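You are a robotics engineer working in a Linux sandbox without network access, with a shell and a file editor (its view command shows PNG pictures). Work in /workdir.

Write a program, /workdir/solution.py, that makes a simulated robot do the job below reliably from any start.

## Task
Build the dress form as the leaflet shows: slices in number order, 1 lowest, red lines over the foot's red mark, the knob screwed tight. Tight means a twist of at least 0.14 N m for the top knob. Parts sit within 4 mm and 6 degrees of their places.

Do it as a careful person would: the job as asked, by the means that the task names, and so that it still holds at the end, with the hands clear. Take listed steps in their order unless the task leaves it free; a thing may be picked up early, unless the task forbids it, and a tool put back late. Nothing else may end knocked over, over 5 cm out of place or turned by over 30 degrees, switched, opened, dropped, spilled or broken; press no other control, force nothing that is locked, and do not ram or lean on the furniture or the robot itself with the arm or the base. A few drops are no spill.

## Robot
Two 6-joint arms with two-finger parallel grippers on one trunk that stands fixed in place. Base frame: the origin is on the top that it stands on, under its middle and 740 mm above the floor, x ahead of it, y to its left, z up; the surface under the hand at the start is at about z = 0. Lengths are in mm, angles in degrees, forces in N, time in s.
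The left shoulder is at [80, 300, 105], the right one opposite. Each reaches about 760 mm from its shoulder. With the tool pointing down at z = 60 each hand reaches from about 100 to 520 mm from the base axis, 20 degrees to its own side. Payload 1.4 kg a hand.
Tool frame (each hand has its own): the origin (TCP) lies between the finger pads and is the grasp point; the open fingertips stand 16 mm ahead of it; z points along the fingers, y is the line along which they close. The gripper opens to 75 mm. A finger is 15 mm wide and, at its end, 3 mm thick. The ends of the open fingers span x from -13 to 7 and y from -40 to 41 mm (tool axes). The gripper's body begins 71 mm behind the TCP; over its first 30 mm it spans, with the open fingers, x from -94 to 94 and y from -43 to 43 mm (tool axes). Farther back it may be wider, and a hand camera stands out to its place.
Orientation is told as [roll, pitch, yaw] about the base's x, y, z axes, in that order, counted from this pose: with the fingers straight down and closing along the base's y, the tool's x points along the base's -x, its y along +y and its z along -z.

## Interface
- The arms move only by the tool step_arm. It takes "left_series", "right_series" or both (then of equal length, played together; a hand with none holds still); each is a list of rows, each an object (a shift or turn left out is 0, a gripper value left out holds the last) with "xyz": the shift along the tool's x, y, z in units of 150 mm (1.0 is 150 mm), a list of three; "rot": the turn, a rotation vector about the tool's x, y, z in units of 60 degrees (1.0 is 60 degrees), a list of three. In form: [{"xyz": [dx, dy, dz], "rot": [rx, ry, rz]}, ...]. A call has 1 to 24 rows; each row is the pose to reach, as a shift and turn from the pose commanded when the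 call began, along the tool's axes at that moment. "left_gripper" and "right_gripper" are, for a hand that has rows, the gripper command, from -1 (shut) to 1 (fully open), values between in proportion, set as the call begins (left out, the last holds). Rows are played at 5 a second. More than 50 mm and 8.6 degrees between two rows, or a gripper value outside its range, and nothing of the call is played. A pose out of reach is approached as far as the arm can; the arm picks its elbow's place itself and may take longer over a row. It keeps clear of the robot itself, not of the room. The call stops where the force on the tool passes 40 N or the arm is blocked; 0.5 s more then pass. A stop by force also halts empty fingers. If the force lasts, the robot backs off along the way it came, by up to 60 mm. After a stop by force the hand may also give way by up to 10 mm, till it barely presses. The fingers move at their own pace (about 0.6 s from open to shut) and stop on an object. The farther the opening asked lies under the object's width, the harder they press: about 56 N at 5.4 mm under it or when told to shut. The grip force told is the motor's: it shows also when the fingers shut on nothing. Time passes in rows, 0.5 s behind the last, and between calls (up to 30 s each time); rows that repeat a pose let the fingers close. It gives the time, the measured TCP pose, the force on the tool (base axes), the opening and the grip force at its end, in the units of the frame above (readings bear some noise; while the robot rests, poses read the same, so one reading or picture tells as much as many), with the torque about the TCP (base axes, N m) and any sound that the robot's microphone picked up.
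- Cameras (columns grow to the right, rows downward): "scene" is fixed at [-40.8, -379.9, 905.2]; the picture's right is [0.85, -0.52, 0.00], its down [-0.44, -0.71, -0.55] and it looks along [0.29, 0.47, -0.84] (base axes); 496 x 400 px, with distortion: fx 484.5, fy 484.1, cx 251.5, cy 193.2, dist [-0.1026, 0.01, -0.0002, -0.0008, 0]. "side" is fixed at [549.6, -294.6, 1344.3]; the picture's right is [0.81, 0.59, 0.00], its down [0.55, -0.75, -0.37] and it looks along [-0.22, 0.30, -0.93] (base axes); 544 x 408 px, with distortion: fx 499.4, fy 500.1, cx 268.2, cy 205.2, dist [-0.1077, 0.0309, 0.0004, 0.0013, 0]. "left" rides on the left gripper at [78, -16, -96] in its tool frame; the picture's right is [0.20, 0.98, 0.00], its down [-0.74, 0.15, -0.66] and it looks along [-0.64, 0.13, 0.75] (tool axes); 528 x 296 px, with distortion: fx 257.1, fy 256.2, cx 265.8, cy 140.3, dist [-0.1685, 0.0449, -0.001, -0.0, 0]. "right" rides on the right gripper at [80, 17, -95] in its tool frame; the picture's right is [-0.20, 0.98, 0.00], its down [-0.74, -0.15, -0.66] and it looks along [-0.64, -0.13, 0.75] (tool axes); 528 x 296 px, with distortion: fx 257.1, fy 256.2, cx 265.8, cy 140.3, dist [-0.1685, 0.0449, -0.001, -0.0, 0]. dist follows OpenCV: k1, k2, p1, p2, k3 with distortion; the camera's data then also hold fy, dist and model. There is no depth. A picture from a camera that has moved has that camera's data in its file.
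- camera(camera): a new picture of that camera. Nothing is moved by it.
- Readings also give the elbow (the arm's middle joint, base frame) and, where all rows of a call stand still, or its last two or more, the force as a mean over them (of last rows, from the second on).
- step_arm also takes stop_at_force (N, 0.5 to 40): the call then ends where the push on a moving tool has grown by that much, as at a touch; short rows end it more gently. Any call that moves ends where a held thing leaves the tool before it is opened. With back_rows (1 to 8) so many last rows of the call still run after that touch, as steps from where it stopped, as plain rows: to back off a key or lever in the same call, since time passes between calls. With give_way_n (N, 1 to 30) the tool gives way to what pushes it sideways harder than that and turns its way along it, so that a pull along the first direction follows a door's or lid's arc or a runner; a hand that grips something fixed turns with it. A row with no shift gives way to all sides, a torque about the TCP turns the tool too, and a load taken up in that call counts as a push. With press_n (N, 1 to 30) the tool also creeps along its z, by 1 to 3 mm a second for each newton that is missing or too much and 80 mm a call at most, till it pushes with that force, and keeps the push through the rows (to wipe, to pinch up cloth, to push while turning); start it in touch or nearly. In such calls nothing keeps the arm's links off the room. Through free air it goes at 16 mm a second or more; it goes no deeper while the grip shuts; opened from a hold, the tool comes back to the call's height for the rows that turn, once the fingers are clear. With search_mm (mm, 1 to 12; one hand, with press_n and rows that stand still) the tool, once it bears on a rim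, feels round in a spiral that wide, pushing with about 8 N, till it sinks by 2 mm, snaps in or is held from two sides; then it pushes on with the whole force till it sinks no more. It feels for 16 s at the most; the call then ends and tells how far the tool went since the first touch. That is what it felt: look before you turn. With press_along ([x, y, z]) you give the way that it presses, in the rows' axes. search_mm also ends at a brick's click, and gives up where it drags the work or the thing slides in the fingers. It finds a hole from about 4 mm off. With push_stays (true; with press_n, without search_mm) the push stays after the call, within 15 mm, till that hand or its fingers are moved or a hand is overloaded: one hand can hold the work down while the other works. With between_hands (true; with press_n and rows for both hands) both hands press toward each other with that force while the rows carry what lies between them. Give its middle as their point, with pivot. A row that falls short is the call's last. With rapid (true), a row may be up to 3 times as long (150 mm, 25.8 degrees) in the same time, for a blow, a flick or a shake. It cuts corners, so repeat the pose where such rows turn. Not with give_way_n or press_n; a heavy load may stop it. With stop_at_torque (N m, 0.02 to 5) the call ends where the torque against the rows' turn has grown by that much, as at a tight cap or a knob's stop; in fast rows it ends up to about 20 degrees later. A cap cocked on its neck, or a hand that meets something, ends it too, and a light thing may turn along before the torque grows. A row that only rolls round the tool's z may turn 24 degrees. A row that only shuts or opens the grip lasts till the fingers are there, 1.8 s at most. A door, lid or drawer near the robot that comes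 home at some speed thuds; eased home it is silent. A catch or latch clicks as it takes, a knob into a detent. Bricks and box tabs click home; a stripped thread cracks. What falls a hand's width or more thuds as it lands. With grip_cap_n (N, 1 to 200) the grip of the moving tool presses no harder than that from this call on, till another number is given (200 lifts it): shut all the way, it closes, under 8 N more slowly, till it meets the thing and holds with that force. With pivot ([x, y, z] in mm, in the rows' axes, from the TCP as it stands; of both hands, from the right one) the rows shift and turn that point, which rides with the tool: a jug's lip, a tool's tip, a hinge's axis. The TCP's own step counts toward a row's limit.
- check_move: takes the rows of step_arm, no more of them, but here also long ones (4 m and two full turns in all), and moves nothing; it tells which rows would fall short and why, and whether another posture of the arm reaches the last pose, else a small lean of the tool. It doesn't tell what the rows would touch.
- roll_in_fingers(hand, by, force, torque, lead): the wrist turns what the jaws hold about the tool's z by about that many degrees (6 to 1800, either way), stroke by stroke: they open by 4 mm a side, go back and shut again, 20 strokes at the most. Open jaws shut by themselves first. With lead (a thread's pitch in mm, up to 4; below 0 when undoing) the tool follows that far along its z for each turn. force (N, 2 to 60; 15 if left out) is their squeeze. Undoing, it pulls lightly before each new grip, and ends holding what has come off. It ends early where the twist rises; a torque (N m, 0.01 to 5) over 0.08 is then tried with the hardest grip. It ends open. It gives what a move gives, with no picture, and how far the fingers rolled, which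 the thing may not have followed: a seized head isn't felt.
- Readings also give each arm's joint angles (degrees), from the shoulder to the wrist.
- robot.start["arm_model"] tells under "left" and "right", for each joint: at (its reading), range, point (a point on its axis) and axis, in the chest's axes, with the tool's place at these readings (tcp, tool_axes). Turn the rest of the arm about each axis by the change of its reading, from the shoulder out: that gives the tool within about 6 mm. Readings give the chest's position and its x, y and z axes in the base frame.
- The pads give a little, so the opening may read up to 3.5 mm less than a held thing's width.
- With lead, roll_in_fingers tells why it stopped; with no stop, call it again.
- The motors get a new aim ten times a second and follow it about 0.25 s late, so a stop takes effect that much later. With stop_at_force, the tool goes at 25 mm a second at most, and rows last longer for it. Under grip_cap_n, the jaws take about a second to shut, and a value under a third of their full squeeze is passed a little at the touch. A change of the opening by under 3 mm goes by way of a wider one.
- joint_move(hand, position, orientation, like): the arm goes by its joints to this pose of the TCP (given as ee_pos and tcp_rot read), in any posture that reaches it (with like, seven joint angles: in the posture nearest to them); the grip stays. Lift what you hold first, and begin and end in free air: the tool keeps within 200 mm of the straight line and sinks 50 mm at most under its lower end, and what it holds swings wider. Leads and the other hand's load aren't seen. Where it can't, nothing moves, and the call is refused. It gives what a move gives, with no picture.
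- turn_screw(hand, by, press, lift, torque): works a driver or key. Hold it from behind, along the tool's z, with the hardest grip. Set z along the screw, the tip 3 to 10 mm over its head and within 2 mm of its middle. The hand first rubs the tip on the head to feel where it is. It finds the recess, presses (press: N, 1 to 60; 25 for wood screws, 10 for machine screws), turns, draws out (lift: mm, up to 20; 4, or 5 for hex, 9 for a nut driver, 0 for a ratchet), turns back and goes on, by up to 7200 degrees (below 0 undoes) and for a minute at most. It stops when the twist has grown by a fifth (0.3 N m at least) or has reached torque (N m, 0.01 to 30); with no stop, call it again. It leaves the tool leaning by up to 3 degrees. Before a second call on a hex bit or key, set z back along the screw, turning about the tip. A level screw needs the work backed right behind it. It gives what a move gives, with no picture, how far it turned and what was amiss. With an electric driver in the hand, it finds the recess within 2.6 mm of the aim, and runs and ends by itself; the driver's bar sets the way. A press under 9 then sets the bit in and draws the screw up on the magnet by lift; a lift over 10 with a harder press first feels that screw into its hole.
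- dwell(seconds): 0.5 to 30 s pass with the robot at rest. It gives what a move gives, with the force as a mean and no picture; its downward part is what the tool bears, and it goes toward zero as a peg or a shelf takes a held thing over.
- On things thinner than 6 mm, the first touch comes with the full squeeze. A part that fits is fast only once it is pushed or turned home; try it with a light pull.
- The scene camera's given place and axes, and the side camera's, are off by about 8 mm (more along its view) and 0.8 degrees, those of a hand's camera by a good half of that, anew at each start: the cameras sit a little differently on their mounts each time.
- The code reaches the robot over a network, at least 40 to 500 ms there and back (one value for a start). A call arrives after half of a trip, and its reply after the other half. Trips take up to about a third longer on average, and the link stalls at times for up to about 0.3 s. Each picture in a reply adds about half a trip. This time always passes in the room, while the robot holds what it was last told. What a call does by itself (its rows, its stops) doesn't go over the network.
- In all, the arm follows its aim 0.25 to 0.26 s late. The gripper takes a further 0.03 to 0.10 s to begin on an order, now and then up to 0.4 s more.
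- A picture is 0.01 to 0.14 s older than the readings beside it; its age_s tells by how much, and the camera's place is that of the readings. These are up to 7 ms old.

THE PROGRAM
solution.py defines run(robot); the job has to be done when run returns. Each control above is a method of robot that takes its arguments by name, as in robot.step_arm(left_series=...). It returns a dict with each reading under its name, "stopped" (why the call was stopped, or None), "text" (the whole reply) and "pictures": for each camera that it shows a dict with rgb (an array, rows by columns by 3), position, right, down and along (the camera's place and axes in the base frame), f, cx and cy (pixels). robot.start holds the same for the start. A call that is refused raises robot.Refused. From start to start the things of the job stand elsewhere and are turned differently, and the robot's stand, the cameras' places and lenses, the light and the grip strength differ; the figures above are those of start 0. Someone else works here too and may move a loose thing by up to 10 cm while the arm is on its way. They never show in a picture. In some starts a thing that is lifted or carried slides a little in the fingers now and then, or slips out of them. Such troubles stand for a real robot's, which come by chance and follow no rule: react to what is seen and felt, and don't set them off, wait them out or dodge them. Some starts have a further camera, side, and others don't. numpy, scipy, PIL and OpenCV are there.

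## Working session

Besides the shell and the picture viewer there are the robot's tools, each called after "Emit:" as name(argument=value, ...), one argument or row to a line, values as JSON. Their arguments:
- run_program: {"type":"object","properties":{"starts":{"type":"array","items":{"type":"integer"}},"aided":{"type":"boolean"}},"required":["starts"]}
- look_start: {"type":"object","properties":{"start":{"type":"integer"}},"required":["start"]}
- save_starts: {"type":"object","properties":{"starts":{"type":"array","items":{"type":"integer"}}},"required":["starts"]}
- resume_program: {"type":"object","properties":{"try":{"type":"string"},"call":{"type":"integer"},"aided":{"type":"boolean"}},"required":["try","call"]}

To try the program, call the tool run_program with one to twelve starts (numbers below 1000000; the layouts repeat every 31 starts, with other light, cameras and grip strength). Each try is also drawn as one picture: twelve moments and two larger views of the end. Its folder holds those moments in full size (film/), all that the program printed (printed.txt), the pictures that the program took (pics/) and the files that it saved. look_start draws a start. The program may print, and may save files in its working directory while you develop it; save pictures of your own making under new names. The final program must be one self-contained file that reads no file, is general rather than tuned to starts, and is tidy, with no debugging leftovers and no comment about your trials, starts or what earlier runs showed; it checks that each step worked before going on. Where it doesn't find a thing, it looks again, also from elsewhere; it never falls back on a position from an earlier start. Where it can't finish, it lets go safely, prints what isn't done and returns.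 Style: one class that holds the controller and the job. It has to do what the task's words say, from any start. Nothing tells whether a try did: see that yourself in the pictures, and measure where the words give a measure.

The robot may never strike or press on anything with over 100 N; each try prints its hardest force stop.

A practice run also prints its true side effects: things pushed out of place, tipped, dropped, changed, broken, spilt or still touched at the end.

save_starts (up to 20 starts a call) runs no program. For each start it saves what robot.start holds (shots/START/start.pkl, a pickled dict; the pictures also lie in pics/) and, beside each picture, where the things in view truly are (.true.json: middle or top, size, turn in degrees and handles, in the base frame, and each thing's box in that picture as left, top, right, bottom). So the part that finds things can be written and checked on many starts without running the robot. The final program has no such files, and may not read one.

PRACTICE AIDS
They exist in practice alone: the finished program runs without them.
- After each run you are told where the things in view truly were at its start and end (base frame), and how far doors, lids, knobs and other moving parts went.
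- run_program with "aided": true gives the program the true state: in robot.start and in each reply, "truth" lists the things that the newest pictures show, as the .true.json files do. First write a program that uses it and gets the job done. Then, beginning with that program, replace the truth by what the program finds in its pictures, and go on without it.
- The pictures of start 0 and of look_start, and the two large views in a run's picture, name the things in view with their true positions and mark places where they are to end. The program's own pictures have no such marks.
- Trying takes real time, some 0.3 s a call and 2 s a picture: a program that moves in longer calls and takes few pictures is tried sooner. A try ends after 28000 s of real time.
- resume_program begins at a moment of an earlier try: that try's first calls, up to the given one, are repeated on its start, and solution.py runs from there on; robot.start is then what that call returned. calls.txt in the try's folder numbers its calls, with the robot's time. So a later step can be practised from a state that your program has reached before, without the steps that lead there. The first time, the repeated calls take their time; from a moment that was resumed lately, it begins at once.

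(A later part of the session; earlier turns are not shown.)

```bash
cd /workdir && cat src/a_head.py src/ab_parts.py
```

```text
"""Builds the dress form: stem, hem plate, slices 1 to 9, neck and collar go on the rod, then the knob.

Lengths are in mm and angles in degrees. The arms' readings are some millimetres and degrees off, so
a Kalman filter learns each arm's errors, together with the places of the parts, from the edges that
the hand cameras see. All planning is done in that corrected frame.
"""
import contextlib
import itertools
from types import SimpleNamespace

import cv2
import numpy as np
from scipy import ndimage
from scipy.spatial import cKDTree
from scipy.spatial.transform import Rotation

UP = np.array([0., 0, 1])
ROOM_CORNER, ROOM_SIZE, ROOM_CELL = np.array([-96., -600, 0]), np.array([864, 1504, 400]), 8

# ---------------------------------------------------------------- the robot

SIDE = {"left": 1, "right": -1}
JOINT_LOW = np.array([-148., -88, 2, -88, 2, -118])
JOINT_HIGH = np.array([173., 118, 175, 88, 178, 118])
JOINT_LEVERS = np.array([7, 8, 6, 4, 3.5, 2.2])  # rough mm of motion a degree
MOST_ASTRAY = 56.0  # a tool farther than this from its command counts as blocked
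FINGERS_DOWN = np.diag([-1., 1, -1])
WRIST_TO_TCP = np.array([44, 0, 166.3])
FULL_OPEN = 75.0
GENTLE_GRIP, FIRM_GRIP, FULL_GRIP = 20, 45, 200  # caps on the grip force in N

# Joint angles that keep an arm out of the way, and those from which its camera overlooks the table.
PARKED = np.array([-60., -5, 70, 60, 90, 0])
SURVEY = np.array([
    [45, -10, 85, 76, 60, 100], [25, 5, 69, 76, 45, 95], [0, -12, 93, 76, 45, 105], [-25, 5, 73, 76, 40, 100],
    [-50, -10, 88, 76, 45, 95], [-75, 10, 68, 76, 40, 100], [-60, -5, 83, 76, 135, -105],
    [-40, 10, 65, 76, 135, -100], [-15, -10, 88, 76, 135, -100], [10, 5, 69, 76, 140, -95],
    [35, -5, 83, 76, 135, -105], [55, 10, 66, 76, 135, -100]], float)

# Spread of an arm's unknown errors, in the order of the filter's state.
ARM_ERRORS = np.concatenate([
    [0.8, 0.8, 0.8, 3.5, 3.5, 3.5],         # joint offsets
    [4.0, 4.0, 4.0, 0.5, 0.5, 0.5],         # camera mount: shift, turn
    [5.0, 5.0, 5.0, 0.7, 1.0, 0.01],        # arm base: shift, turn
    [0.01, 0.1, 0.1, 1.0, 1.0, 1.0],        # sag per N m of gravity load
    [0.12, 0.05, 0.05, 0.05, 0.05, 0.1],    # play, to the side of the last motion
    [0.01, 0.05, 0.05, 0.15, 0.15, 0.15],   # play, to the side of the gravity load
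    [0.06, 0.05, 0.05, 0.1, 0.1, 0.1],      # what is left over, which holds only near one posture
])

# A finger's sections along the tool's z: z, x of the near and the far side, inner and outer y of the near side.
FINGER = np.array([(-60, 8.5, -52, 1.4, 24), (-55.1, 8.6, -45.5, 2, 24), (-13.7, 8.7, -25.8, 0.2, 6.7),
                   (14.1, 7.6, -5.3, -0.1, 2.3)])

# The hand as balls in the tool frame: x, y, z, radius. The fingers' y counts from the pad outward.
FINGER_BALLS = np.array([[4.5, 1, 13.5, 3], [-2.5, 1, 13.5, 3], [4.5, 0.5, 5, 4], [-7, 0.5, 5, 4], [3, 0.5, -5, 6],
                         [-13, 0.5, -5, 6], [0, 1.5, -18, 9], [-19, 1.5, -18, 9], [-3, 5, -36, 13], [-25, 5, -36, 13],
                         [-5, 10, -56, 16], [-32, 10, -56, 16], [-58, 10, -64, 14]])
BODY_BALLS = np.array([[x, y, -78, 19] for x in (-7, -36, -65) for y in (-30, 0, 30)]
                      + [[-84, 0, -92, 19]] + [[-44, 0, z, 35] for z in (-110, -140, -170, -200)], float)
CAMERA_BALLS = np.array([[5, -6, -121, 11], [25, -9, -120, 11], [45, -12, -119, 11], [65, -15, -117, 11],
                         [91, -18, -110, 20]], float)

# The arms' bases with their plates, and the camera pole, as upright cylinders: x, y, radius, height.
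BASE_POSTS = [(60, y + shift, radius, height) for y in (300, -300)
              for shift, radius, height in ((0, 67, 118), (-68, 55, 48), (68, 55, 48))]
ROBOT_POSTS = BASE_POSTS + [(0, 0, 52, 50), (0, 0, 44, 68), (0, 0, 32, 125), (-3, 0, 26, 1000)]

# ---------------------------------------------------------------- the parts

SLICES = [f"slice {number}" for number in range(1, 10)]
PARTS = ["stem", "hem plate"] + SLICES + ["neck", "collar", "knob"]
THINGS = ["foot"] + PARTS
TAPERED = SLICES[7:]  # their sides slope, so the pads can ride up on them
REVERSIBLE = ["stem", "hem plate", "neck", "collar"]  # both their ends are alike

# Turned things: radius and height along the outline, from the lower rim to the top's hole or middle.
PROFILES = {
    "foot": [(52, 0), (53.3, 8), (52.7, 12.2), (19.8, 13), (17, 20), (0.1, 20)],
    "stem": [(16, 0), (16, 4), (11.7, 9.2), (13, 15.8), (11.8, 24.9), (15.6, 25.9), (16, 32), (5.8, 32)],
    "hem plate": [(26.5, 0), (26.6, 9), (5.9, 9)],
    "neck": [(12.9, 0), (13.1, 18), (5.8, 18)],
    "collar": [(14.6, 0), (14.7, 9), (6, 9)],
    "knob": [(11.5, 0), (12.7, 17.5), (11, 20.4), (3.7, 25.9), (0.1, 27)],
}
# The rod: half width and height of its square shaft and lead-in, then radius and height of its round stud.
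SHAFT = [(4, 20), (4, 234), (2.5, 240)]
STUD = [(2.5, 240.5), (2.5, 249.7)]
ROD_TOP = 250.0
FOOT_MARK = [(-9.7, -27.6, 13.3), (9.7, -27.6, 13.3), (0, -51.2, 13.3)]

# The torso at every half slice, from below: half length, depth to the red line's side, depth behind.
TORSO = np.array([
    (40.9, 25.4, 27.5), (42.5, 26.7, 28.8), (43.1, 27.1, 29.7), (42.2, 27.1, 28.6), (41.2, 26.5, 28.4),
    (38.3, 25.2, 25.5), (35.1, 24.0, 23.1), (31.7, 21.8, 20.8), (29.5, 20.8, 19.7), (30.3, 21.5, 19.7),
    (31.4, 23.0, 20.7), (33.2, 26.7, 22.0), (35.5, 30.0, 22.6), (37.1, 29.0, 23.4), (38.5, 28.0, 24.3),
    (41.5, 24.2, 23.2), (43.6, 20.3, 22.3), (38.3, 17.6, 19.6), (25.2, 15.6, 16.9)])
TORSO_ROUNDNESS = 2.4
SLICE_HEIGHT = 17.0
SLICE_HOLE = 4.3

# The pen strokes of the numbers 1 to 9, which stand on both ends of a slice's top.
NUMBERS = [
    [[(-4.7, 5.2), (-0.2, 6.8), (-0.2, -6.3)], [(-4.3, -6.3), (4.5, -6.3)]],
    [[(-4.8, 3.3), (-3.8, 5.7), (-0.4, 6.7), (2.9, 5.7), (3.8, 3), (2.6, 0.5), (-3.2, -3.7), (-4.8, -6.3),
      (4.2, -6.3)]],
    [[(-4.3, 4), (-3.2, 6.2), (-0.2, 6.8), (2.8, 6), (3.8, 3.7), (2.3, 1.2), (-1, 0.5), (2.7, -0.2), (4.2, -2.8),
      (3, -5.5), (-0.2, -6.3), (-3.3, -5.7), (-4.7, -3.3)]],
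    [[(2.2, -6.3), (2.2, 6.8), (-4.8, -3), (4.8, -3)]],
    [[(3.7, 6.7), (-3.5, 6.7), (-4, 0.5), (0, 1.7), (3.2, 0.3), (4.3, -2.5), (3, -5.5), (-0.2, -6.3), (-3.2, -5.7),
      (-4.5, -3.8)]],
    [[(0.2, 3.3), (-1.8, 4.7), (-4.1, 3.5), (-5.1, -0.2), (-4.1, -3.5), (-2, -4.5), (0, -3.5), (0.7, -1.3),
      (-0.1, 0.7), (-2, 1.3), (-4.6, -0.2)], [(4, -3.8), (4, -4.3)]],
    [[(-4.5, 6.7), (4.3, 6.7), (1, 1.2), (-1, -3.3), (-1.5, -6.3)]],
    [[(0, 0.5), (3, 1.3), (4, 3.7), (3, 6), (0, 6.7), (-3, 6), (-4, 3.7), (-3, 1.3), (3.2, -0.5), (4.3, -3.2),
      (3.2, -5.8), (0, -6.5), (-3.2, -5.8), (-4.3, -3.2), (-3.2, -0.5), (0, 0.5)]],
    [[(0.3, 0.3), (-2.5, -1.3), (-4.7, -0.5), (-5.3, 1.7), (-4.5, 3.8), (-2.5, 4.7), (-0.3, 3.7), (0.5, 0.3),
      (-0.3, -3.2), (-2.5, -4.3), (-4.8, -3.2)], [(3.7, -3.5), (3.7, -4)]],
]

# ---------------------------------------------------------------- the handling

TIP_HEIGHTS = {"stem": 8.0, "hem plate": 1.0, "collar": 1.0}  # of the fingertips over a part's base, if not 2
APPROACH = 60.0  # the straight way in to a part, and up from it
ROUTE_ROOMS = [(22, 0.15), (20, 0.05), (10, 0.03)]  # from generous to tight: mm, and their growth along the way
TABLE_TILTS = np.array([-28., -18, -9, 0, 10, 20, 28, 35, 42])  # from straight down
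ROD_TILTS = np.array([32., 35, 38, 41])  # less won't reach the rod's top, more shows the held part edge-on
ROD_TRIES = [(0, 0, 0), (0, 0, 0), (-2, 0, 0), (2, 0, 0), (0, 2, 0), (0, -2, 0), (-4, 0, 0), (4, 0, 0)]

# The foot is turned and shifted by its rod.
ROD_GRIP_HEIGHT = 215.0
ROD_OPENING = 48.0
ROD_APPROACH = 32.0
FOOT_LIFT = 45.0

KNOB_STARTED = 8.5  # gap to the collar under which the stud is in the knob's hole
KNOB_STEP = 7.0
KNOB_TWIST = 0.2  # N m beyond the idle reading, well over the 0.14 that count as tight


class Trouble(Exception):
    """A step did not work."""


def rot(axis, angle):
    """Rotation matrices about x, y or z (axis 0, 1 or 2) for an array of angles."""
    angle = np.radians(angle)
    i, j = (axis + 1) % 3, (axis + 2) % 3
    matrix = np.zeros(np.shape(angle) + (3, 3))
    matrix[..., axis, axis] = 1
    matrix[..., i, i] = matrix[..., j, j] = np.cos(angle)
    matrix[..., j, i] = np.sin(angle)
    matrix[..., i, j] = -np.sin(angle)
    return matrix


def from_rotvec(vector):
    return Rotation.from_rotvec(vector, degrees=True).as_matrix()


def to_rotvec(matrix):
    return Rotation.from_matrix(matrix).as_rotvec(degrees=True)


def apply(matrix, vector):
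    return (matrix @ np.asarray(vector, float)[..., None])[..., 0]


def inverse(matrix):
    return np.swapaxes(matrix, -1, -2)


def wrap(angle):
    return (angle + 180) % 360 - 180


def length(vector):
    return np.linalg.norm(vector, axis=-1)


def unit(vector):
    return vector / (length(vector)[..., None] + 1e-12)


def bearing(vector):
    return np.degrees(np.arctan2(vector[..., 1], vector[..., 0]))


def post_gaps(points, posts):
    """The level distance of each point from each upright cylinder."""
    return np.hypot(points[..., 0, None] - posts[:, 0], points[..., 1, None] - posts[:, 1]) - posts[:, 2]


def hand_axes(heading, tilt):
    """Tool axes with a level closing line and the fingers tilted from straight down toward the heading."""
    return rot(2, heading) @ rot(1, -np.asarray(tilt)) @ FINGERS_DOWN
```

```bash
cd /workdir && cat src/f_plan.py
```

```text
    # ---------------------------------------------------------------- planning

    def grip_line(self, name, turn):
        """A part's width between the pads when the hand heads so far from its yaw, and the middle of that width."""
        spans = self.shapes[name].spans[np.round(np.asarray(turn) / 5).astype(int) % 72]
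        return np.ptp(spans, axis=-1), spans.mean(-1)

    def open_for(self, name, turn=0):
        return min(np.max(self.grip_line(name, turn)[0]) + 18, FULL_OPEN)

    @staticmethod
    def tip_depth(axes):
        """How far the fingertips reach below the TCP."""
        return -(FINGER[-1, 0] * axes[..., 2, 2:] + FINGER[-1, 1:3] * axes[..., 2, :1]).min(-1)

    def grasp_pose(self, name, place, turn, tilt, height=0):
        """The tool's pose to grip a part at a place, heading so many degrees from the part's yaw."""
        yaw, turn, tilt, height = np.broadcast_arrays(place[..., 2], turn, tilt, height)
        axes = hand_axes(yaw + turn, tilt)
        offset = np.stack([np.full(yaw.shape, -2.5), self.grip_line(name, turn)[1],
                           height + TIP_HEIGHTS.get(name, 2.0) + self.tip_depth(axes)], -1)
        return place * [1, 1, 0] + apply(rot(2, yaw + turn), offset), axes

    def table_margin(self, hand, name, point, axes, opening):
        """The room to come in along the fingers, grip and lift a part; putting it down needs the same."""
        back = -APPROACH * axes[..., 2]
        points = np.stack([point, point + back / 3, point + back, point + APPROACH * UP], -2)
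        return self.margin(hand, points, axes[..., None, :, :], opening, [name])

    def pick_margin(self, hand, name, place, turn, tilt):
        return self.table_margin(hand, name, *self.grasp_pose(name, place, turn, tilt), self.open_for(name, turn))

    def rod_margin(self, hand, name, foot, turn, tilt):
        """The room to bring a part over the rod and down it."""
        heights = np.array([ROD_TOP + 15, max(self.seat(name), ROD_TOP - 85)])
        points, axes = self.grasp_pose(name, foot[..., None, :], np.asarray(turn)[..., None],
                                       np.asarray(tilt)[..., None], heights)
        return self.margin(hand, points, axes, self.open_for(name), [name, "foot"])

    @staticmethod
    def turns(name, step=10):
        """A slice is gripped across its depth, a turned part from any side."""
        return np.arange(0, 360, 180 if name in SLICES else step)

    def rod_grasps(self, hand, name, places, foot, step=10):
        """Margins by place, turn and tilt of the grips with which a part can also go on the rod."""
        turns = self.turns(name, step)[:, None]
        at_rod = self.rod_margin(hand, name, foot, turns, ROD_TILTS)
        at_rod = at_rod if name in SLICES else at_rod.max(0)
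        return np.minimum(self.pick_margin(hand, name, places[..., None, None, :], turns, ROD_TILTS), at_rod)

    def plan_grasp(self, name):
        """A turn and tilt for the building hand to take a part straight to the rod, if there is one."""
        place, turns = self.state[self.slots[name]], self.turns(name)
        margins = self.rod_grasps(self.builder, name, place, self.state[self.slots["foot"]])
        aside = np.abs(wrap(place[2] + turns - self.radial(self.builder, place)))[:, None]
        turn, tilt = np.unravel_index(np.argmax(np.minimum(margins, 12) - aside / 60 - ROD_TILTS / 10), margins.shape)
        return (turns[turn], ROD_TILTS[tilt]) if margins[turn, tilt] > 2.5 else None

    def free_spots(self, name, gap):
        """Points on the table among the parts' places where a thing has this gap all round."""
        cells = np.argwhere(self.table > self.shapes[name].radius + 12)
        spots = ROOM_CORNER[:2] + ROOM_CELL * (cells + 0.5)
        posts = self.posts([name])
        posts[:, 2] += 35 * (posts[:, 3] > 100)
        free = post_gaps(spots, posts).min(1) > self.shapes[name].radius + gap
        return spots[free & (length(spots[:, None] - self.first_places).min(1) < 130)]

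    def free_places(self, name, count):
        """Random free spots for a part, each with a random yaw."""
        spots = self.free_spots(name, 12)
        if not len(spots):
            raise Trouble(f"there is no room on the table for the {name}")
        return np.c_[spots[self.random.integers(len(spots), size=count)], self.random.uniform(0, 360, count)]

    def waiting_places(self, name):
        """Free places for a part, and what each is worth for taking it on to the rod; the best come first."""
        places = self.free_places(name, 500)
        onward = self.rod_grasps(self.builder, name, places, self.state[self.slots["foot"]], 90).max((1, 2))
        order = np.argsort(-onward)
        worth = np.clip(onward, -15, 10) - 8 * (onward < 4) - length(places[:, :2] - self.place(name)[0][:2]) / 100
        return places[order], worth[order]

    def plan_move(self, name, places, worths):
        """A grip with which a part can be laid at one of these places: its room, the hand, the turn and the tilt."""
        place, count = self.state[self.slots[name]], max(60, (worths > -4).sum())
        grips, plans = [], []
        for hand, turn in itertools.product(self.fit_hands(), range(0, 360, 15)):
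            if self.grip_line(name, turn)[0] < FULL_OPEN - 8:
                skew = abs(self.skew(name, turn))
                margins = np.minimum(self.pick_margin(hand, name, place, turn, TABLE_TILTS), 10)
                ease = margins - 4 * (skew > 0) - skew / 30 - np.abs(TABLE_TILTS - 15) / 20
                grips += [(ease[k], margins[k], hand, turn, TABLE_TILTS[k]) for k in np.argsort(-ease)[:3]]
        for ease, margin, hand, turn, tilt in sorted(grips, reverse=True)[:12]:
            room = np.minimum(self.pick_margin(hand, name, places[:count], turn, tilt), margin)
            worth = worths[:count] + ease - margin + room - 20 * (room < min(margin, 2)) - 20 * (room < 2)
            plans.append((worth.max(), margin, hand, turn, tilt))
        return max(plans, key=lambda plan: plan[0])[1:]

    def scrapes(self, name, spots):
        """How much closer than is good a thing comes to another on its straight way to each of these spots."""
        ways = np.linspace(self.place(name)[0][:2], spots[:, :2], 12)
        gaps = post_gaps(ways, self.posts([name])) - self.shapes[name].radius
        return np.maximum(np.minimum(gaps[0], 4) - gaps, 0).max((0, 2))

    def plan_drag(self, name, places, worths):
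        """A way to draw a slice toward these places with a fingertip in its hole: room, hand, spot and tool axes."""
        place, spots = self.place(name)[0], places * [1, 1, 0]
        costs = self.scrapes(name, spots) / 2 + np.abs(length(spots - place) - 70) / 15 - worths / 4
        headings, tilts = (grid.ravel() for grid in np.meshgrid(range(0, 360, 10), range(25, 51, 5)))
        axes, plans = hand_axes(headings, tilts), []
        for hand, k in itertools.product(self.fit_hands(), np.argsort(costs)[:15:3]):
            points = self.hook_point(np.linspace(place, spots[k], 5)[:, None], axes)
            room = self.table_margin(hand, name, points, axes, 0).min(0)
            worth = np.minimum(room, 6) + 3 * np.minimum(room, 2) - np.abs(tilts - 40) / 10 - costs[k]
            plans.append((worth.max(), room[np.argmax(worth)], hand, spots[k], axes[np.argmax(worth)]))
        return max(plans, key=lambda plan: plan[0])[1:]

    @staticmethod
    def hook_point(place, axes):
        """Where the tool is when the lower corner of the shut fingers is in the mouth of a slice's hole."""
        return place + SLICE_HEIGHT * UP - apply(axes, [FINGER[-1, 1] - 1, 0, FINGER[-1, 0]])

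    @staticmethod
    def lean_cost(name, axis_rise):
        """Grows with a part's lean when it is let go, up to where it would no longer topple upright."""
        lean = np.degrees(np.arccos(np.clip(axis_rise, -1, 1)))
        return 25 * np.minimum(lean / (72 if name in SLICES else 38), 1.2) ** 2

    def plan_rescue(self, name, lie):
        """A grip on a fallen part with which it can be turned nearest to upright: hand, pose, opening, part's axes."""
        axis, tilts = lie.axes[:, 2], np.arange(-44, 45, 8)
        bed = lie.axes @ rot(1, 180 * (axis[2] < 0)) if abs(axis[2]) > 0.7 else rot(2, bearing(axis))
        corners = self.corners(name) @ lie.axes.T @ bed
        ups = hand_axes(0, np.linspace(-1, 1, 25) * (80 if name in SLICES else 50))[:, 2]
        plans = []
        for hand, quarter, skew in itertools.product(self.fit_hands(), range(0, 360, 90), (-15, 0, 15)):
            axes = hand_axes(quarter + skew, tilts)
            across = corners @ axes[0, :, 1]
            if np.ptp(across) > FULL_OPEN - 8:
                continue
            heights = corners[:, 2].min() + 2 + 10 * length(bed[2, :2]) + self.tip_depth(axes)
            points = lie.middle + ((across.min() + across.max()) / 2 * axes[..., 1] + np.outer(heights, UP)) @ bed.T
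            axes, opening = bed @ axes, min(np.ptp(across) + 18, FULL_OPEN)
            room = self.table_margin(hand, name, points, axes, opening)
            for ends in [lie.axes] + [lie.axes @ rot(1, 180)] * (name in REVERSIBLE):
                worth = (np.minimum(room, 6) + 3 * np.minimum(room, 0) + 4 * self.random.random(len(room))
                         - abs(skew) / 3 - self.lean_cost(name, (ends[:, 2] @ axes @ ups.T).max(-1)))
                k = np.argmax(worth)
                plans.append((worth[k], room[k], hand, points[k], axes[k], opening, ends))
        _, room, *plan = max(plans, key=lambda plan: plan[0], default=(0, -np.inf))
        if room < -16:
            raise Trouble(f"no hand can get at the fallen {name}")
        return plan

    def plan_release(self, hand):
        """The tool's pose to let a leaning part topple upright, or else to leave it where the hand can tilt freely."""
        held, (offset, turn) = self.held[hand], self.load_pose(hand)
        shape, tilts = self.shapes[held.name], np.arange(-84, 85, 7)
        ups = hand_axes(0, tilts)[:, 2]
        middle = ups @ (offset + shape.height / 2 * turn[:, 2])
        body = np.vstack([BODY_BALLS, CAMERA_BALLS])
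        heights = np.maximum(-middle - (self.corners(held.name) @ turn.T @ ups.T).min(0),
                             (6 + body[:, 3] - ups @ body[:, :3].T).max(-1))
        places = self.free_places(held.name, 300)
        points = places[:, None] * [1, 1, 0] + np.outer(heights, UP)
        axes = hand_axes(places[:, 2:], tilts)
        room = np.minimum(self.table_margin(hand, held.name, points, axes, held.opening), 6)
        alone = post_gaps(places, self.posts()).min(1) - shape.radius
        spacious = np.minimum(alone, 50) / 6 + np.maximum(room[:, np.abs(tilts) == 35].min(1), -10) / 2
        worth = (room - 50 * (room < 2) + spacious[:, None] - self.lean_cost(held.name, ups @ turn[:, 2])
                 - 4 * (heights + middle) / shape.radius)
        best = np.unravel_index(np.argmax(worth), worth.shape)
        return points[best], axes[best]

    @staticmethod
    def skew(name, turn):
        """How far a grip is from the one across a slice's depth."""
        return wrap(2 * turn) / 2 * (name in SLICES)

    @staticmethod
    def squeeze(name, askew):
        """The grip force: firm on sloping sides, gentle where a hard one would spin the part out."""
        return FIRM_GRIP if name in TAPERED else GENTLE_GRIP if askew else FULL_GRIP

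    def fit_hands(self):
        """The hands whose errors are known well enough to work with."""
        return [hand for hand in SIDE if np.sqrt(self.spread.diagonal()[self.slots[hand][3:6]]).max() < 1.5]

    def foot_grasp_pose(self, way, turn, tilt):
        """The tool's pose on the rod when the foot has changed its x, y and yaw and been lifted by so much."""
        foot = self.state[self.slots["foot"]] + way[..., :3]
        return foot * [1, 1, 0] + (ROD_GRIP_HEIGHT + way[..., 3:]) * UP, hand_axes(foot[..., 2] + turn, tilt)

    def plan_foot_stroke(self, goal):
        """The grip on the rod that takes the foot nearest to its goal: hand, turn, tilt, and the foot's way.

        The way is a row of changes of x, y and yaw and of lifts. A grip may be skew: the rod turns to meet it.
        """
        foot = self.state[self.slots["foot"]]
        wanted, far = wrap(goal[2] - foot[2]), length((goal - foot)[:2])
        turn, skew, tilt, swing, shift = (grid.ravel() for grid in np.meshgrid(
            range(0, 360, 90), [-18, 0, 18], [38, 46, 60], np.r_[-80:81:10, wanted], [0, 1] if far > 10 else [0]))
        swing = np.where(swing == wanted, np.clip(wanted - skew, -80, 80), swing)
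        shares = np.clip(np.linspace(-0.2, 1.2, 8), 0, 1)
        ways = np.dstack([np.outer(shift, shares)[..., None] * (goal - foot)[:2],
                          skew[:, None] + np.outer(swing, shares), np.outer(shift, [0] + 6 * [FOOT_LIFT] + [0])])
        points, axes = self.foot_grasp_pose(ways[:, [0, *range(8), 7]], turn[:, None], tilt[:, None])
        points[:, [0, -1]] -= ROD_APPROACH * axes[..., 2][:, [0, -1]]
        gain = shift * (far + 30) - np.abs(wrap(wanted - skew - swing)) - np.abs(skew) / 2 - tilt / 8
        plans = []
        for hand in self.fit_hands():
            margins = self.margin(hand, points, axes, ROD_OPENING, ["foot"])
            worth = gain + 12 * np.minimum(margins, 5) - 30 * (hand != self.builder) + 3 * self.random.random(len(gain))
            best = np.argmax(worth)
            plans.append((worth[best], margins[best], hand, turn[best], tilt[best], ways[best]))
        _, room, *plan = max(plans, key=lambda plan: plan[0])
        if room < 0:
            raise Trouble("no hand can get at the rod")
        return plan

    def plan_foot(self):
        """Chooses the building hand, and a place and yaw for the foot at which that hand can work the rod."""
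        foot = self.state[self.slots["foot"]]
        spots = self.free_spots("foot", 10)
        scrapes = self.scrapes("foot", spots)
        chosen = np.argsort(scrapes + length(spots - foot[:2]) / 20 + self.random.uniform(0, 20, len(spots)))[:120]
        spots, scrapes = np.vstack([foot[:2], spots[chosen]]), np.r_[0, scrapes[chosen]][:, None]
        moved = length(spots - foot[:2])[:, None]
        loose = [name for name in PARTS if name in self.known and name not in self.stacked]
        plans = []
        for hand in self.fit_hands():
            direct = {name: self.pick_margin(hand, name, self.state[self.slots[name]], self.turns(name, 30)[:, None],
                                             ROD_TILTS[1:3]).max(-1) > 3 for name in loose}
            facing = np.c_[spots, self.radial(hand, spots)]
            sweep = (self.rod_margin(hand, "knob", facing[:, None], np.arange(-40, 41, 10), ROD_TILTS[2]) > 3).sum(1)
            for turn in (0, 180):
                yaws = np.c_[np.full(len(spots), foot[2]), facing[:, 2:] - turn + np.array([-15, 0, 15])]
                places = np.dstack([np.repeat(spots[:, None], 4, 1), yaws])
                room = self.rod_margin(hand, SLICES[0], places[..., None, :], turn, ROD_TILTS[1:3])
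                turned = np.abs(wrap(yaws - foot[2]))
                regrips = sum(not (ok[turn // 180] if name in SLICES else ok.any()) for name, ok in direct.items())
                worth = (2 * np.minimum(room, [8, 14]).mean(-1) + 1.5 * np.minimum(sweep, 8)[:, None] - regrips / 2
                         - 6 * (moved > 0) - moved / 60 - scrapes - 2 * (turned > 0) - turned / 90)
                plans.append((worth.max(), hand, places.reshape(-1, 3)[np.argmax(worth)]))
        return max(plans, key=lambda plan: plan[0])[1:]

    def viewpoints(self, hand, target, distance, tilts):
        """Joint readings, with their headings, that show a point just beyond the fingertips."""
        heading, tilt = (grid.ravel() for grid in np.meshgrid(np.arange(-100, 101, 10), tilts))
        heading = heading + self.radial(hand, target)
        axes = hand_axes(heading, tilt)
        for share in (1, 0.85, 0.7):
            sight = self.mount[hand][0] + share * distance * np.array([-0.43, 0.1 * SIDE[hand], 0.897])
            points = (target - apply(axes, sight))[:, None]
            good = (self.margin(hand, points, axes[:, None], FULL_OPEN) > 14) & (points[:, 0, 2] > 75)
            if good.sum() > 5:
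                break
        return self.joints_for(hand, points[good, 0], axes[good]), heading[good]

    def knob_arc(self):
        """The tool's poses, clockwise round the knob, over the widest arc that the building hand can sweep."""
        foot = self.state[self.slots["foot"]]
        turns = self.radial(self.builder, foot) - foot[2] + KNOB_STEP * np.arange(6, -7, -1)
        arcs = []
        for tilt in [*ROD_TILTS, 44]:
            runs = ndimage.label(self.rod_margin(self.builder, "knob", foot, turns, tilt) > 2)[0]
            arcs += [(turns[runs == run], tilt) for run in range(1, runs.max() + 1)]
        turns, tilt = max(arcs, key=lambda arc: len(arc[0]), default=([], 0))
        if len(turns) < 3:
            raise Trouble("the hand has no room to turn the knob")
        return self.grasp_pose("knob", foot, turns, tilt, self.seat("knob") + 2)
```

```bash
cd /workdir && sed -n 1,300p src/g_job.py
```

```text
    # ---------------------------------------------------------------- looking round

    def survey(self, scatter=0):
        """Views of the whole table from both hands."""
        views = []
        for hand in ("right", "left"):
            self.use(hand)
            for q in SURVEY:
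                self.travel(hand, q + scatter * self.random.uniform(-1, 1, 6) * [1, 0, 0, 0, 1, 1], 0)
                views.append(self.look(hand))
        return views

    def explore(self):
        """Learns the arms' errors, finds the things and maps the room, keeping high until that is known."""
        self.set_room(np.where(length(np.abs(self.cells()) - [60, 300]) > 150, 270, -100))
        for hand in SIDE:
            self.rise(hand, 315)
        views = self.survey()
        self.calibrate_roughly(views)
        if not self.known:
            raise Trouble("no slice is in sight")
        for index, view in enumerate(views):
            if index % len(SURVEY) < 2:
                self.observe_fingers(view)
            for name in sorted(self.known):
                self.observe(view, name)
        for name in SLICES + ["foot", "collar", "knob", "neck", "stem", "hem plate"]:
            if name not in self.known:
                self.find(name, views)
            self.first_places = np.array([self.place(known)[0][:2] for known in self.known])
        self.map_room(views)
        if not self.fit_hands():
            raise Trouble("the arms' errors could not be learnt")

    def views_of(self, target, distance, tilts, count):
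        """Views of a point, by the building hand if it can: the handiest one, or several from different sides."""
        for hand in sorted(self.fit_hands(), key=lambda hand: hand != self.builder):
            choices, headings = self.viewpoints(hand, target, distance, tilts)
            if len(choices):
                self.use(hand)
                for share in np.linspace(0.1, 0.9, count):
                    aside = np.abs(headings - np.quantile(headings, share)) * (count > 1)
                    self.travel(hand, choices[np.argmin(length(choices - self.aim[hand]) + 10 * aside)])
                    yield self.look(hand)
                return

    def looks_for(self, name):
        """Sets of views in which to search for a thing: round where it last was, then all over the table."""
        last = self.place(name)[0]
        views = list(self.views_of(last, 380, range(-20, 21, 10), 3)) if last.any() else []
        if views:
            yield views
        yield self.survey(10)

    def search(self, name, rescues=0):
        """Looks for a thing that is not where it was, and stands it up if it has fallen. Tells if it was found."""
        self.known.discard(name)
        if name == "foot":
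            return any(self.find(name, views, 0.7) for views in self.looks_for(name))
        for spot in (spot for views in self.looks_for(name) for spot in self.likely_spots(name, views)):
            views = (list(self.views_of(spot, 250, range(-20, 31, 10), 4))
                     or list(self.views_of(spot, 350, range(-40, 61, 10), 4)))
            if not views:
                continue
            lie = self.make_out(name, views, spot)
            raised = lie.score > 0.4 and lie.middle[2] > self.shapes[name].height / 2 + 4
            if (rescues or not raised) and self.find(name, views, 0.75):
                return True
            if lie.score > 0.4:
                if rescues > 3:
                    raise Trouble(f"the {name} won't stand upright")
                self.rescue(name, lie)
                return self.search(name, rescues + 1)
        return False

    def locate(self, name):
        if name not in self.known and not self.search(name):
            raise Trouble(f"the {name} is not to be found")

    def observe_form(self, view):
        """Learns from the rod, the foot and the top of the stack. Tells which of them the view bears out."""
        names = SLICES[-1:] + ["neck", "collar"] if "knob" in self.stacked else ["foot"] + self.stacked[-2:] + ["rod"]
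        for retry in (True, False):
            fits = {name: self.observe(view, name) for name in names}
            seen = {name for name, found in fits.items() if found and found.good}
            if seen or not retry or not any(fits.values()):
                return seen
            self.unsettle("foot", 3)

    def check_foot(self):
        """Looks at the foot from two sides, and searches for it if it is not where it should be."""
        views = self.views_of(self.place("foot")[0] + 40 * UP, 330, [0, 10, 20, 30], 2)
        if not any([self.observe_form(view) - {"rod"} for view in views]):
            self.known.discard("foot")
            self.locate("foot")

    # ---------------------------------------------------------------- holding parts

    def load_pose(self, hand):
        """The held part's pose in the tool's frame."""
        place, turn = self.camera_mount(hand)
        return place + turn @ self.held[hand].point, turn @ self.held[hand].axes

    def carry_pose(self, hand, point, axes):
        """The tool's pose at which the held part has this pose."""
        offset, turn = self.load_pose(hand)
        return point - apply(axes @ turn.T, offset), axes @ turn.T

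    def load_place(self, hand):
        """Where the held part's base is."""
        point, axes = self.pose(hand)
        return point + axes @ self.load_pose(hand)[0]

    def load_balls(self, hand):
        if not self.held[hand]:
            return None
        shape, (offset, turn) = self.shapes[self.held[hand].name], self.load_pose(hand)
        rim = rot(2, np.arange(90, 450, 30))[..., 0] * (shape.spans[::6, 1:] - 6)
        centres = np.vstack([rim, [0, 0, 0]]) + shape.height / 2 * UP
        return np.c_[offset + centres @ turn.T, np.full(len(centres), max(shape.height / 2 + 2, 8))]

    def feel_load(self, hand):
        """Notices by the fingers' opening that the held part has slipped out."""
        held = self.held[hand]
        if held and self.opening(hand) < 0.5 * held.width:
            self.lose(held.name, self.load_place(hand))
            self.held[hand] = None
            raise Trouble(f"the {held.name} slipped out of the fingers")

    def measure_load(self, view, spins=()):
        """Finds in a view how the part sits in the fingers; it may have slid, spun, or swung about the closing line.

        The fit starts from where the part came to rest, so that an error in it can't add up from look to look.
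        """
        held, turn = self.held[view.hand], self.camera_mount(view.hand)[1]
        frame, pivot = np.kron(np.eye(2), turn), self.relative(view, "tool")[0]
        trials = [(held.rest, 0, 0, 1), (held, 0, 0, 1), *((held, 0, spin, 3) for spin in spins),
                  *((held, swing, 0, 3) for swing in (0, -12, 12, -25, 25))]
        best, clarity, moved = None, 0, False
        for start, swing, spin, doubt in trials:
            tip = from_rotvec(swing * turn[1])
            spread = frame.T @ np.diag(np.square(doubt * np.array([1.5, 1.5, 1.5, 1.5, 2, 2]))) @ frame
            found = self.fit(view, self.shapes[held.name], pivot + tip @ (start.point - pivot),
                             tip @ start.axes @ rot(2, spin), spread, view.finger_depth)
            if found and found.score * found.agreement > 1.1 * clarity:
                best, clarity, moved = found, found.score * found.agreement, start is held
            if start is held and clarity > 0.85 * held.clarity:
                break
        if clarity < 0.15:
            raise Trouble(f"the {held.name} can't be made out in the fingers")
        held.point, held.axes, held.clarity, held.rest = best.point, best.axes, clarity, best if moved else held.rest
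        view.hand_depth = self.draw(view, view.finger_depth.copy(), self.shapes[held.name], held.point, held.axes)
        return best

    def confirm(self, view, name):
        """Checks in a close view that a part still lies where it is believed to be, and refines that place."""
        self.unsettle(name, [1, 1, 1.5])
        found = self.observe(view, name)
        there = [seen for seen in self.spot_slices(view) if length(seen.place[:2] - self.place(name)[0][:2]) < 15]
        if not (found and found.good) or any(seen.name != name and seen.likeness > 0.62 for seen in there):
            self.known.discard(name)
            raise Trouble(f"the {name} is not where it was")

    def pick(self, hand, name, turn, tilt):
        """Takes a part up from the table."""
        def goal(back):
            point, axes = self.grasp_pose(name, self.state[self.slots[name]], turn, tilt)
            return point - back * axes[:, 2], axes

        self.use(hand)
        self.travel(hand, self.joints_for(hand, *goal(APPROACH)), self.open_for(name, turn))
        self.confirm(self.look(hand), name)
        self.slide(hand, *goal(28))
        self.confirm(self.look(hand), name)
        self.slide(hand, *goal(0), stride=8)
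        self.settle(hand, *goal(0), within=1.0)
        skew = self.skew(name, turn)
        self.grip(hand, 0, self.squeeze(name, askew=skew != 0))
        # A slice that is gripped askew may spin toward its narrowest width.
        spins = np.linspace(0, skew, int(abs(skew) / 10) + 1)
        spins = spins[np.abs(self.opening(hand) + 2 - self.grip_line(name, turn - spins)[0]) < 5 + 3 * (skew != 0)]
        if not len(spins):
            self.grip(hand, self.open_for(name, turn))
            self.slide(hand, *goal(APPROACH))
            self.known.discard(name)
            raise Trouble(f"the fingers missed the {name}")
        self.lift(hand, name, *self.place(name), self.open_for(name, turn), turn, spins)

    def lift(self, hand, name, point, axes, opening, turn=0, spins=()):
        """Lifts a part that was gripped in this pose, and looks how it sits in the fingers."""
        camera, camera_axes = self.camera_pose(SimpleNamespace(hand=hand, q=self.joints(hand), way=self.way[hand]))
        rest = SimpleNamespace(point=(point - camera) @ camera_axes, axes=camera_axes.T @ axes)
        self.held[hand] = SimpleNamespace(name=name, point=rest.point, axes=rest.axes, rest=rest, clarity=0.5,
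                                          width=self.opening(hand), opening=opening, turn=turn)
        self.rise(hand, self.pose(hand)[0][2] + APPROACH)
        self.measure_load(self.look(hand), spins)

    def drag(self, hand, name, spot, axes):
        """Draws a slice out of a corner where the fingers can't get round it, with their tips in its hole."""
        def hook(height):
            return self.hook_point(self.place(name)[0] + height * UP, axes)

        self.use(hand)
        self.travel(hand, self.joints_for(hand, hook(8) - APPROACH * axes[:, 2], axes), ROD_OPENING)
        self.confirm(self.look(hand), name)
        self.slide(hand, hook(8) - 20 * axes[:, 2], axes)
        self.confirm(self.look(hand), name)
        self.grip(hand, 0)
        self.slide(hand, hook(4), axes)
        self.settle(hand, hook(4), axes, within=1.0)
        self.slide(hand, hook(-8), axes, stride=4)
        self.known.discard(name)
        way = np.linspace(0, spot - self.place(name)[0], 6)
        self.trace(hand, hook(-4) + way, axes, 10)
        self.lose(name, spot)
        self.rise(hand, self.pose(hand)[0][2] + APPROACH)

    def rescue(self, name, lie):
        """Takes up a fallen part as it lies and puts it down upright, or at least where that is easier to do."""
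        hand, point, axes, opening, part_axes = self.plan_rescue(name, lie)
        self.put(name, np.r_[lie.middle[:2], bearing(lie.axes[:, 0])], 5)
        try:
            self.use(hand)
            self.travel(hand, self.joints_for(hand, point - APPROACH * axes[:, 2], axes), opening)
        finally:
            self.known.discard(name)
        self.slide(hand, point, axes, stride=8)
        self.settle(hand, point, axes, within=1.0)
        self.grip(hand, 0, self.squeeze(name, askew=True))
        if self.opening(hand) < 5:
            self.grip(hand, opening)
            return self.back_off(hand)
        self.lift(hand, name, lie.middle - self.shapes[name].height / 2 * part_axes[:, 2], part_axes, opening)
        self.free_hands()

    def let_go(self, hand):
        """Opens the fingers and draws back along them."""
        held, self.held[hand] = self.held[hand], None
        self.grip(hand, held.opening if held else ROD_OPENING)
        self.back_off(hand)

    def back_off(self, hand):
        point, axes = self.pose(hand)
        ways = np.linspace(point - APPROACH * axes[:, 2], point, 12, endpoint=False)
        reached = self.joint_room(hand, self.joints_for(hand, ways, axes)) > 0
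        if reached.any():
            self.slide(hand, ways[np.argmax(reached)])

    def put_down(self, hand, place):
        """Sets the held part on the table."""
        def goal(height):
            return self.carry_pose(hand, np.r_[place[:2], height], rot(2, place[2]))

        name = self.held[hand].name
        self.travel(hand, self.joints_for(hand, *goal(APPROACH)))
        self.measure_load(self.look(hand))
        self.slide(hand, *goal(10))
        self.slide(hand, *goal(-1), stride=6)
        self.put(name, np.r_[self.load_place(hand)[:2], place[2]], [2, 2, 4])
        self.let_go(hand)
        self.confirm(self.look(hand), name)

    def lay_aside(self, hand, places, worths):
        """Puts the held part down at the best of these places that the hand has room for, as it holds the part."""
        held = self.held[hand]
        points, axes = self.carry_pose(hand, places * [1, 1, 0], rot(2, places[:, 2]))
        room = self.table_margin(hand, held.name, points, axes, held.opening)
        if room.max() < 1:
            return self.tip_out(hand)
        self.put_down(hand, places[np.argmax(worths + np.minimum(room, 10) - 40 * (room < 2))])

    def tip_out(self, hand):
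        """Lets go, close over the table, of a part that the hand can't set down flat."""
        name, (point, axes) = self.held[hand].name, self.plan_release(hand)
        self.travel(hand, self.joints_for(hand, point + APPROACH * UP, axes))
        self.slide(hand, point + UP, axes, stride=8)
        self.lose(name, point)
        self.let_go(hand)

    def free_hands(self):
        for hand, held in self.held.items():
            if held:
                self.lay_aside(hand, *self.waiting_places(held.name))

    # ---------------------------------------------------------------- the job

    def set_foot(self):
        """Turns the foot by its rod, and shifts it if need be, to where the building hand can thread the slices."""
        self.locate("foot")
        for _ in range(6):
            self.builder, goal = self.plan_foot()
            self.check_foot()
            miss = goal - self.state[self.slots["foot"]]
            if length(miss[:2]) < 10 and abs(wrap(miss[2])) < 8:
                return
            self.move_foot(*self.plan_foot_stroke(goal))
            self.check_foot()
        raise Trouble("the foot could not be set right")
```

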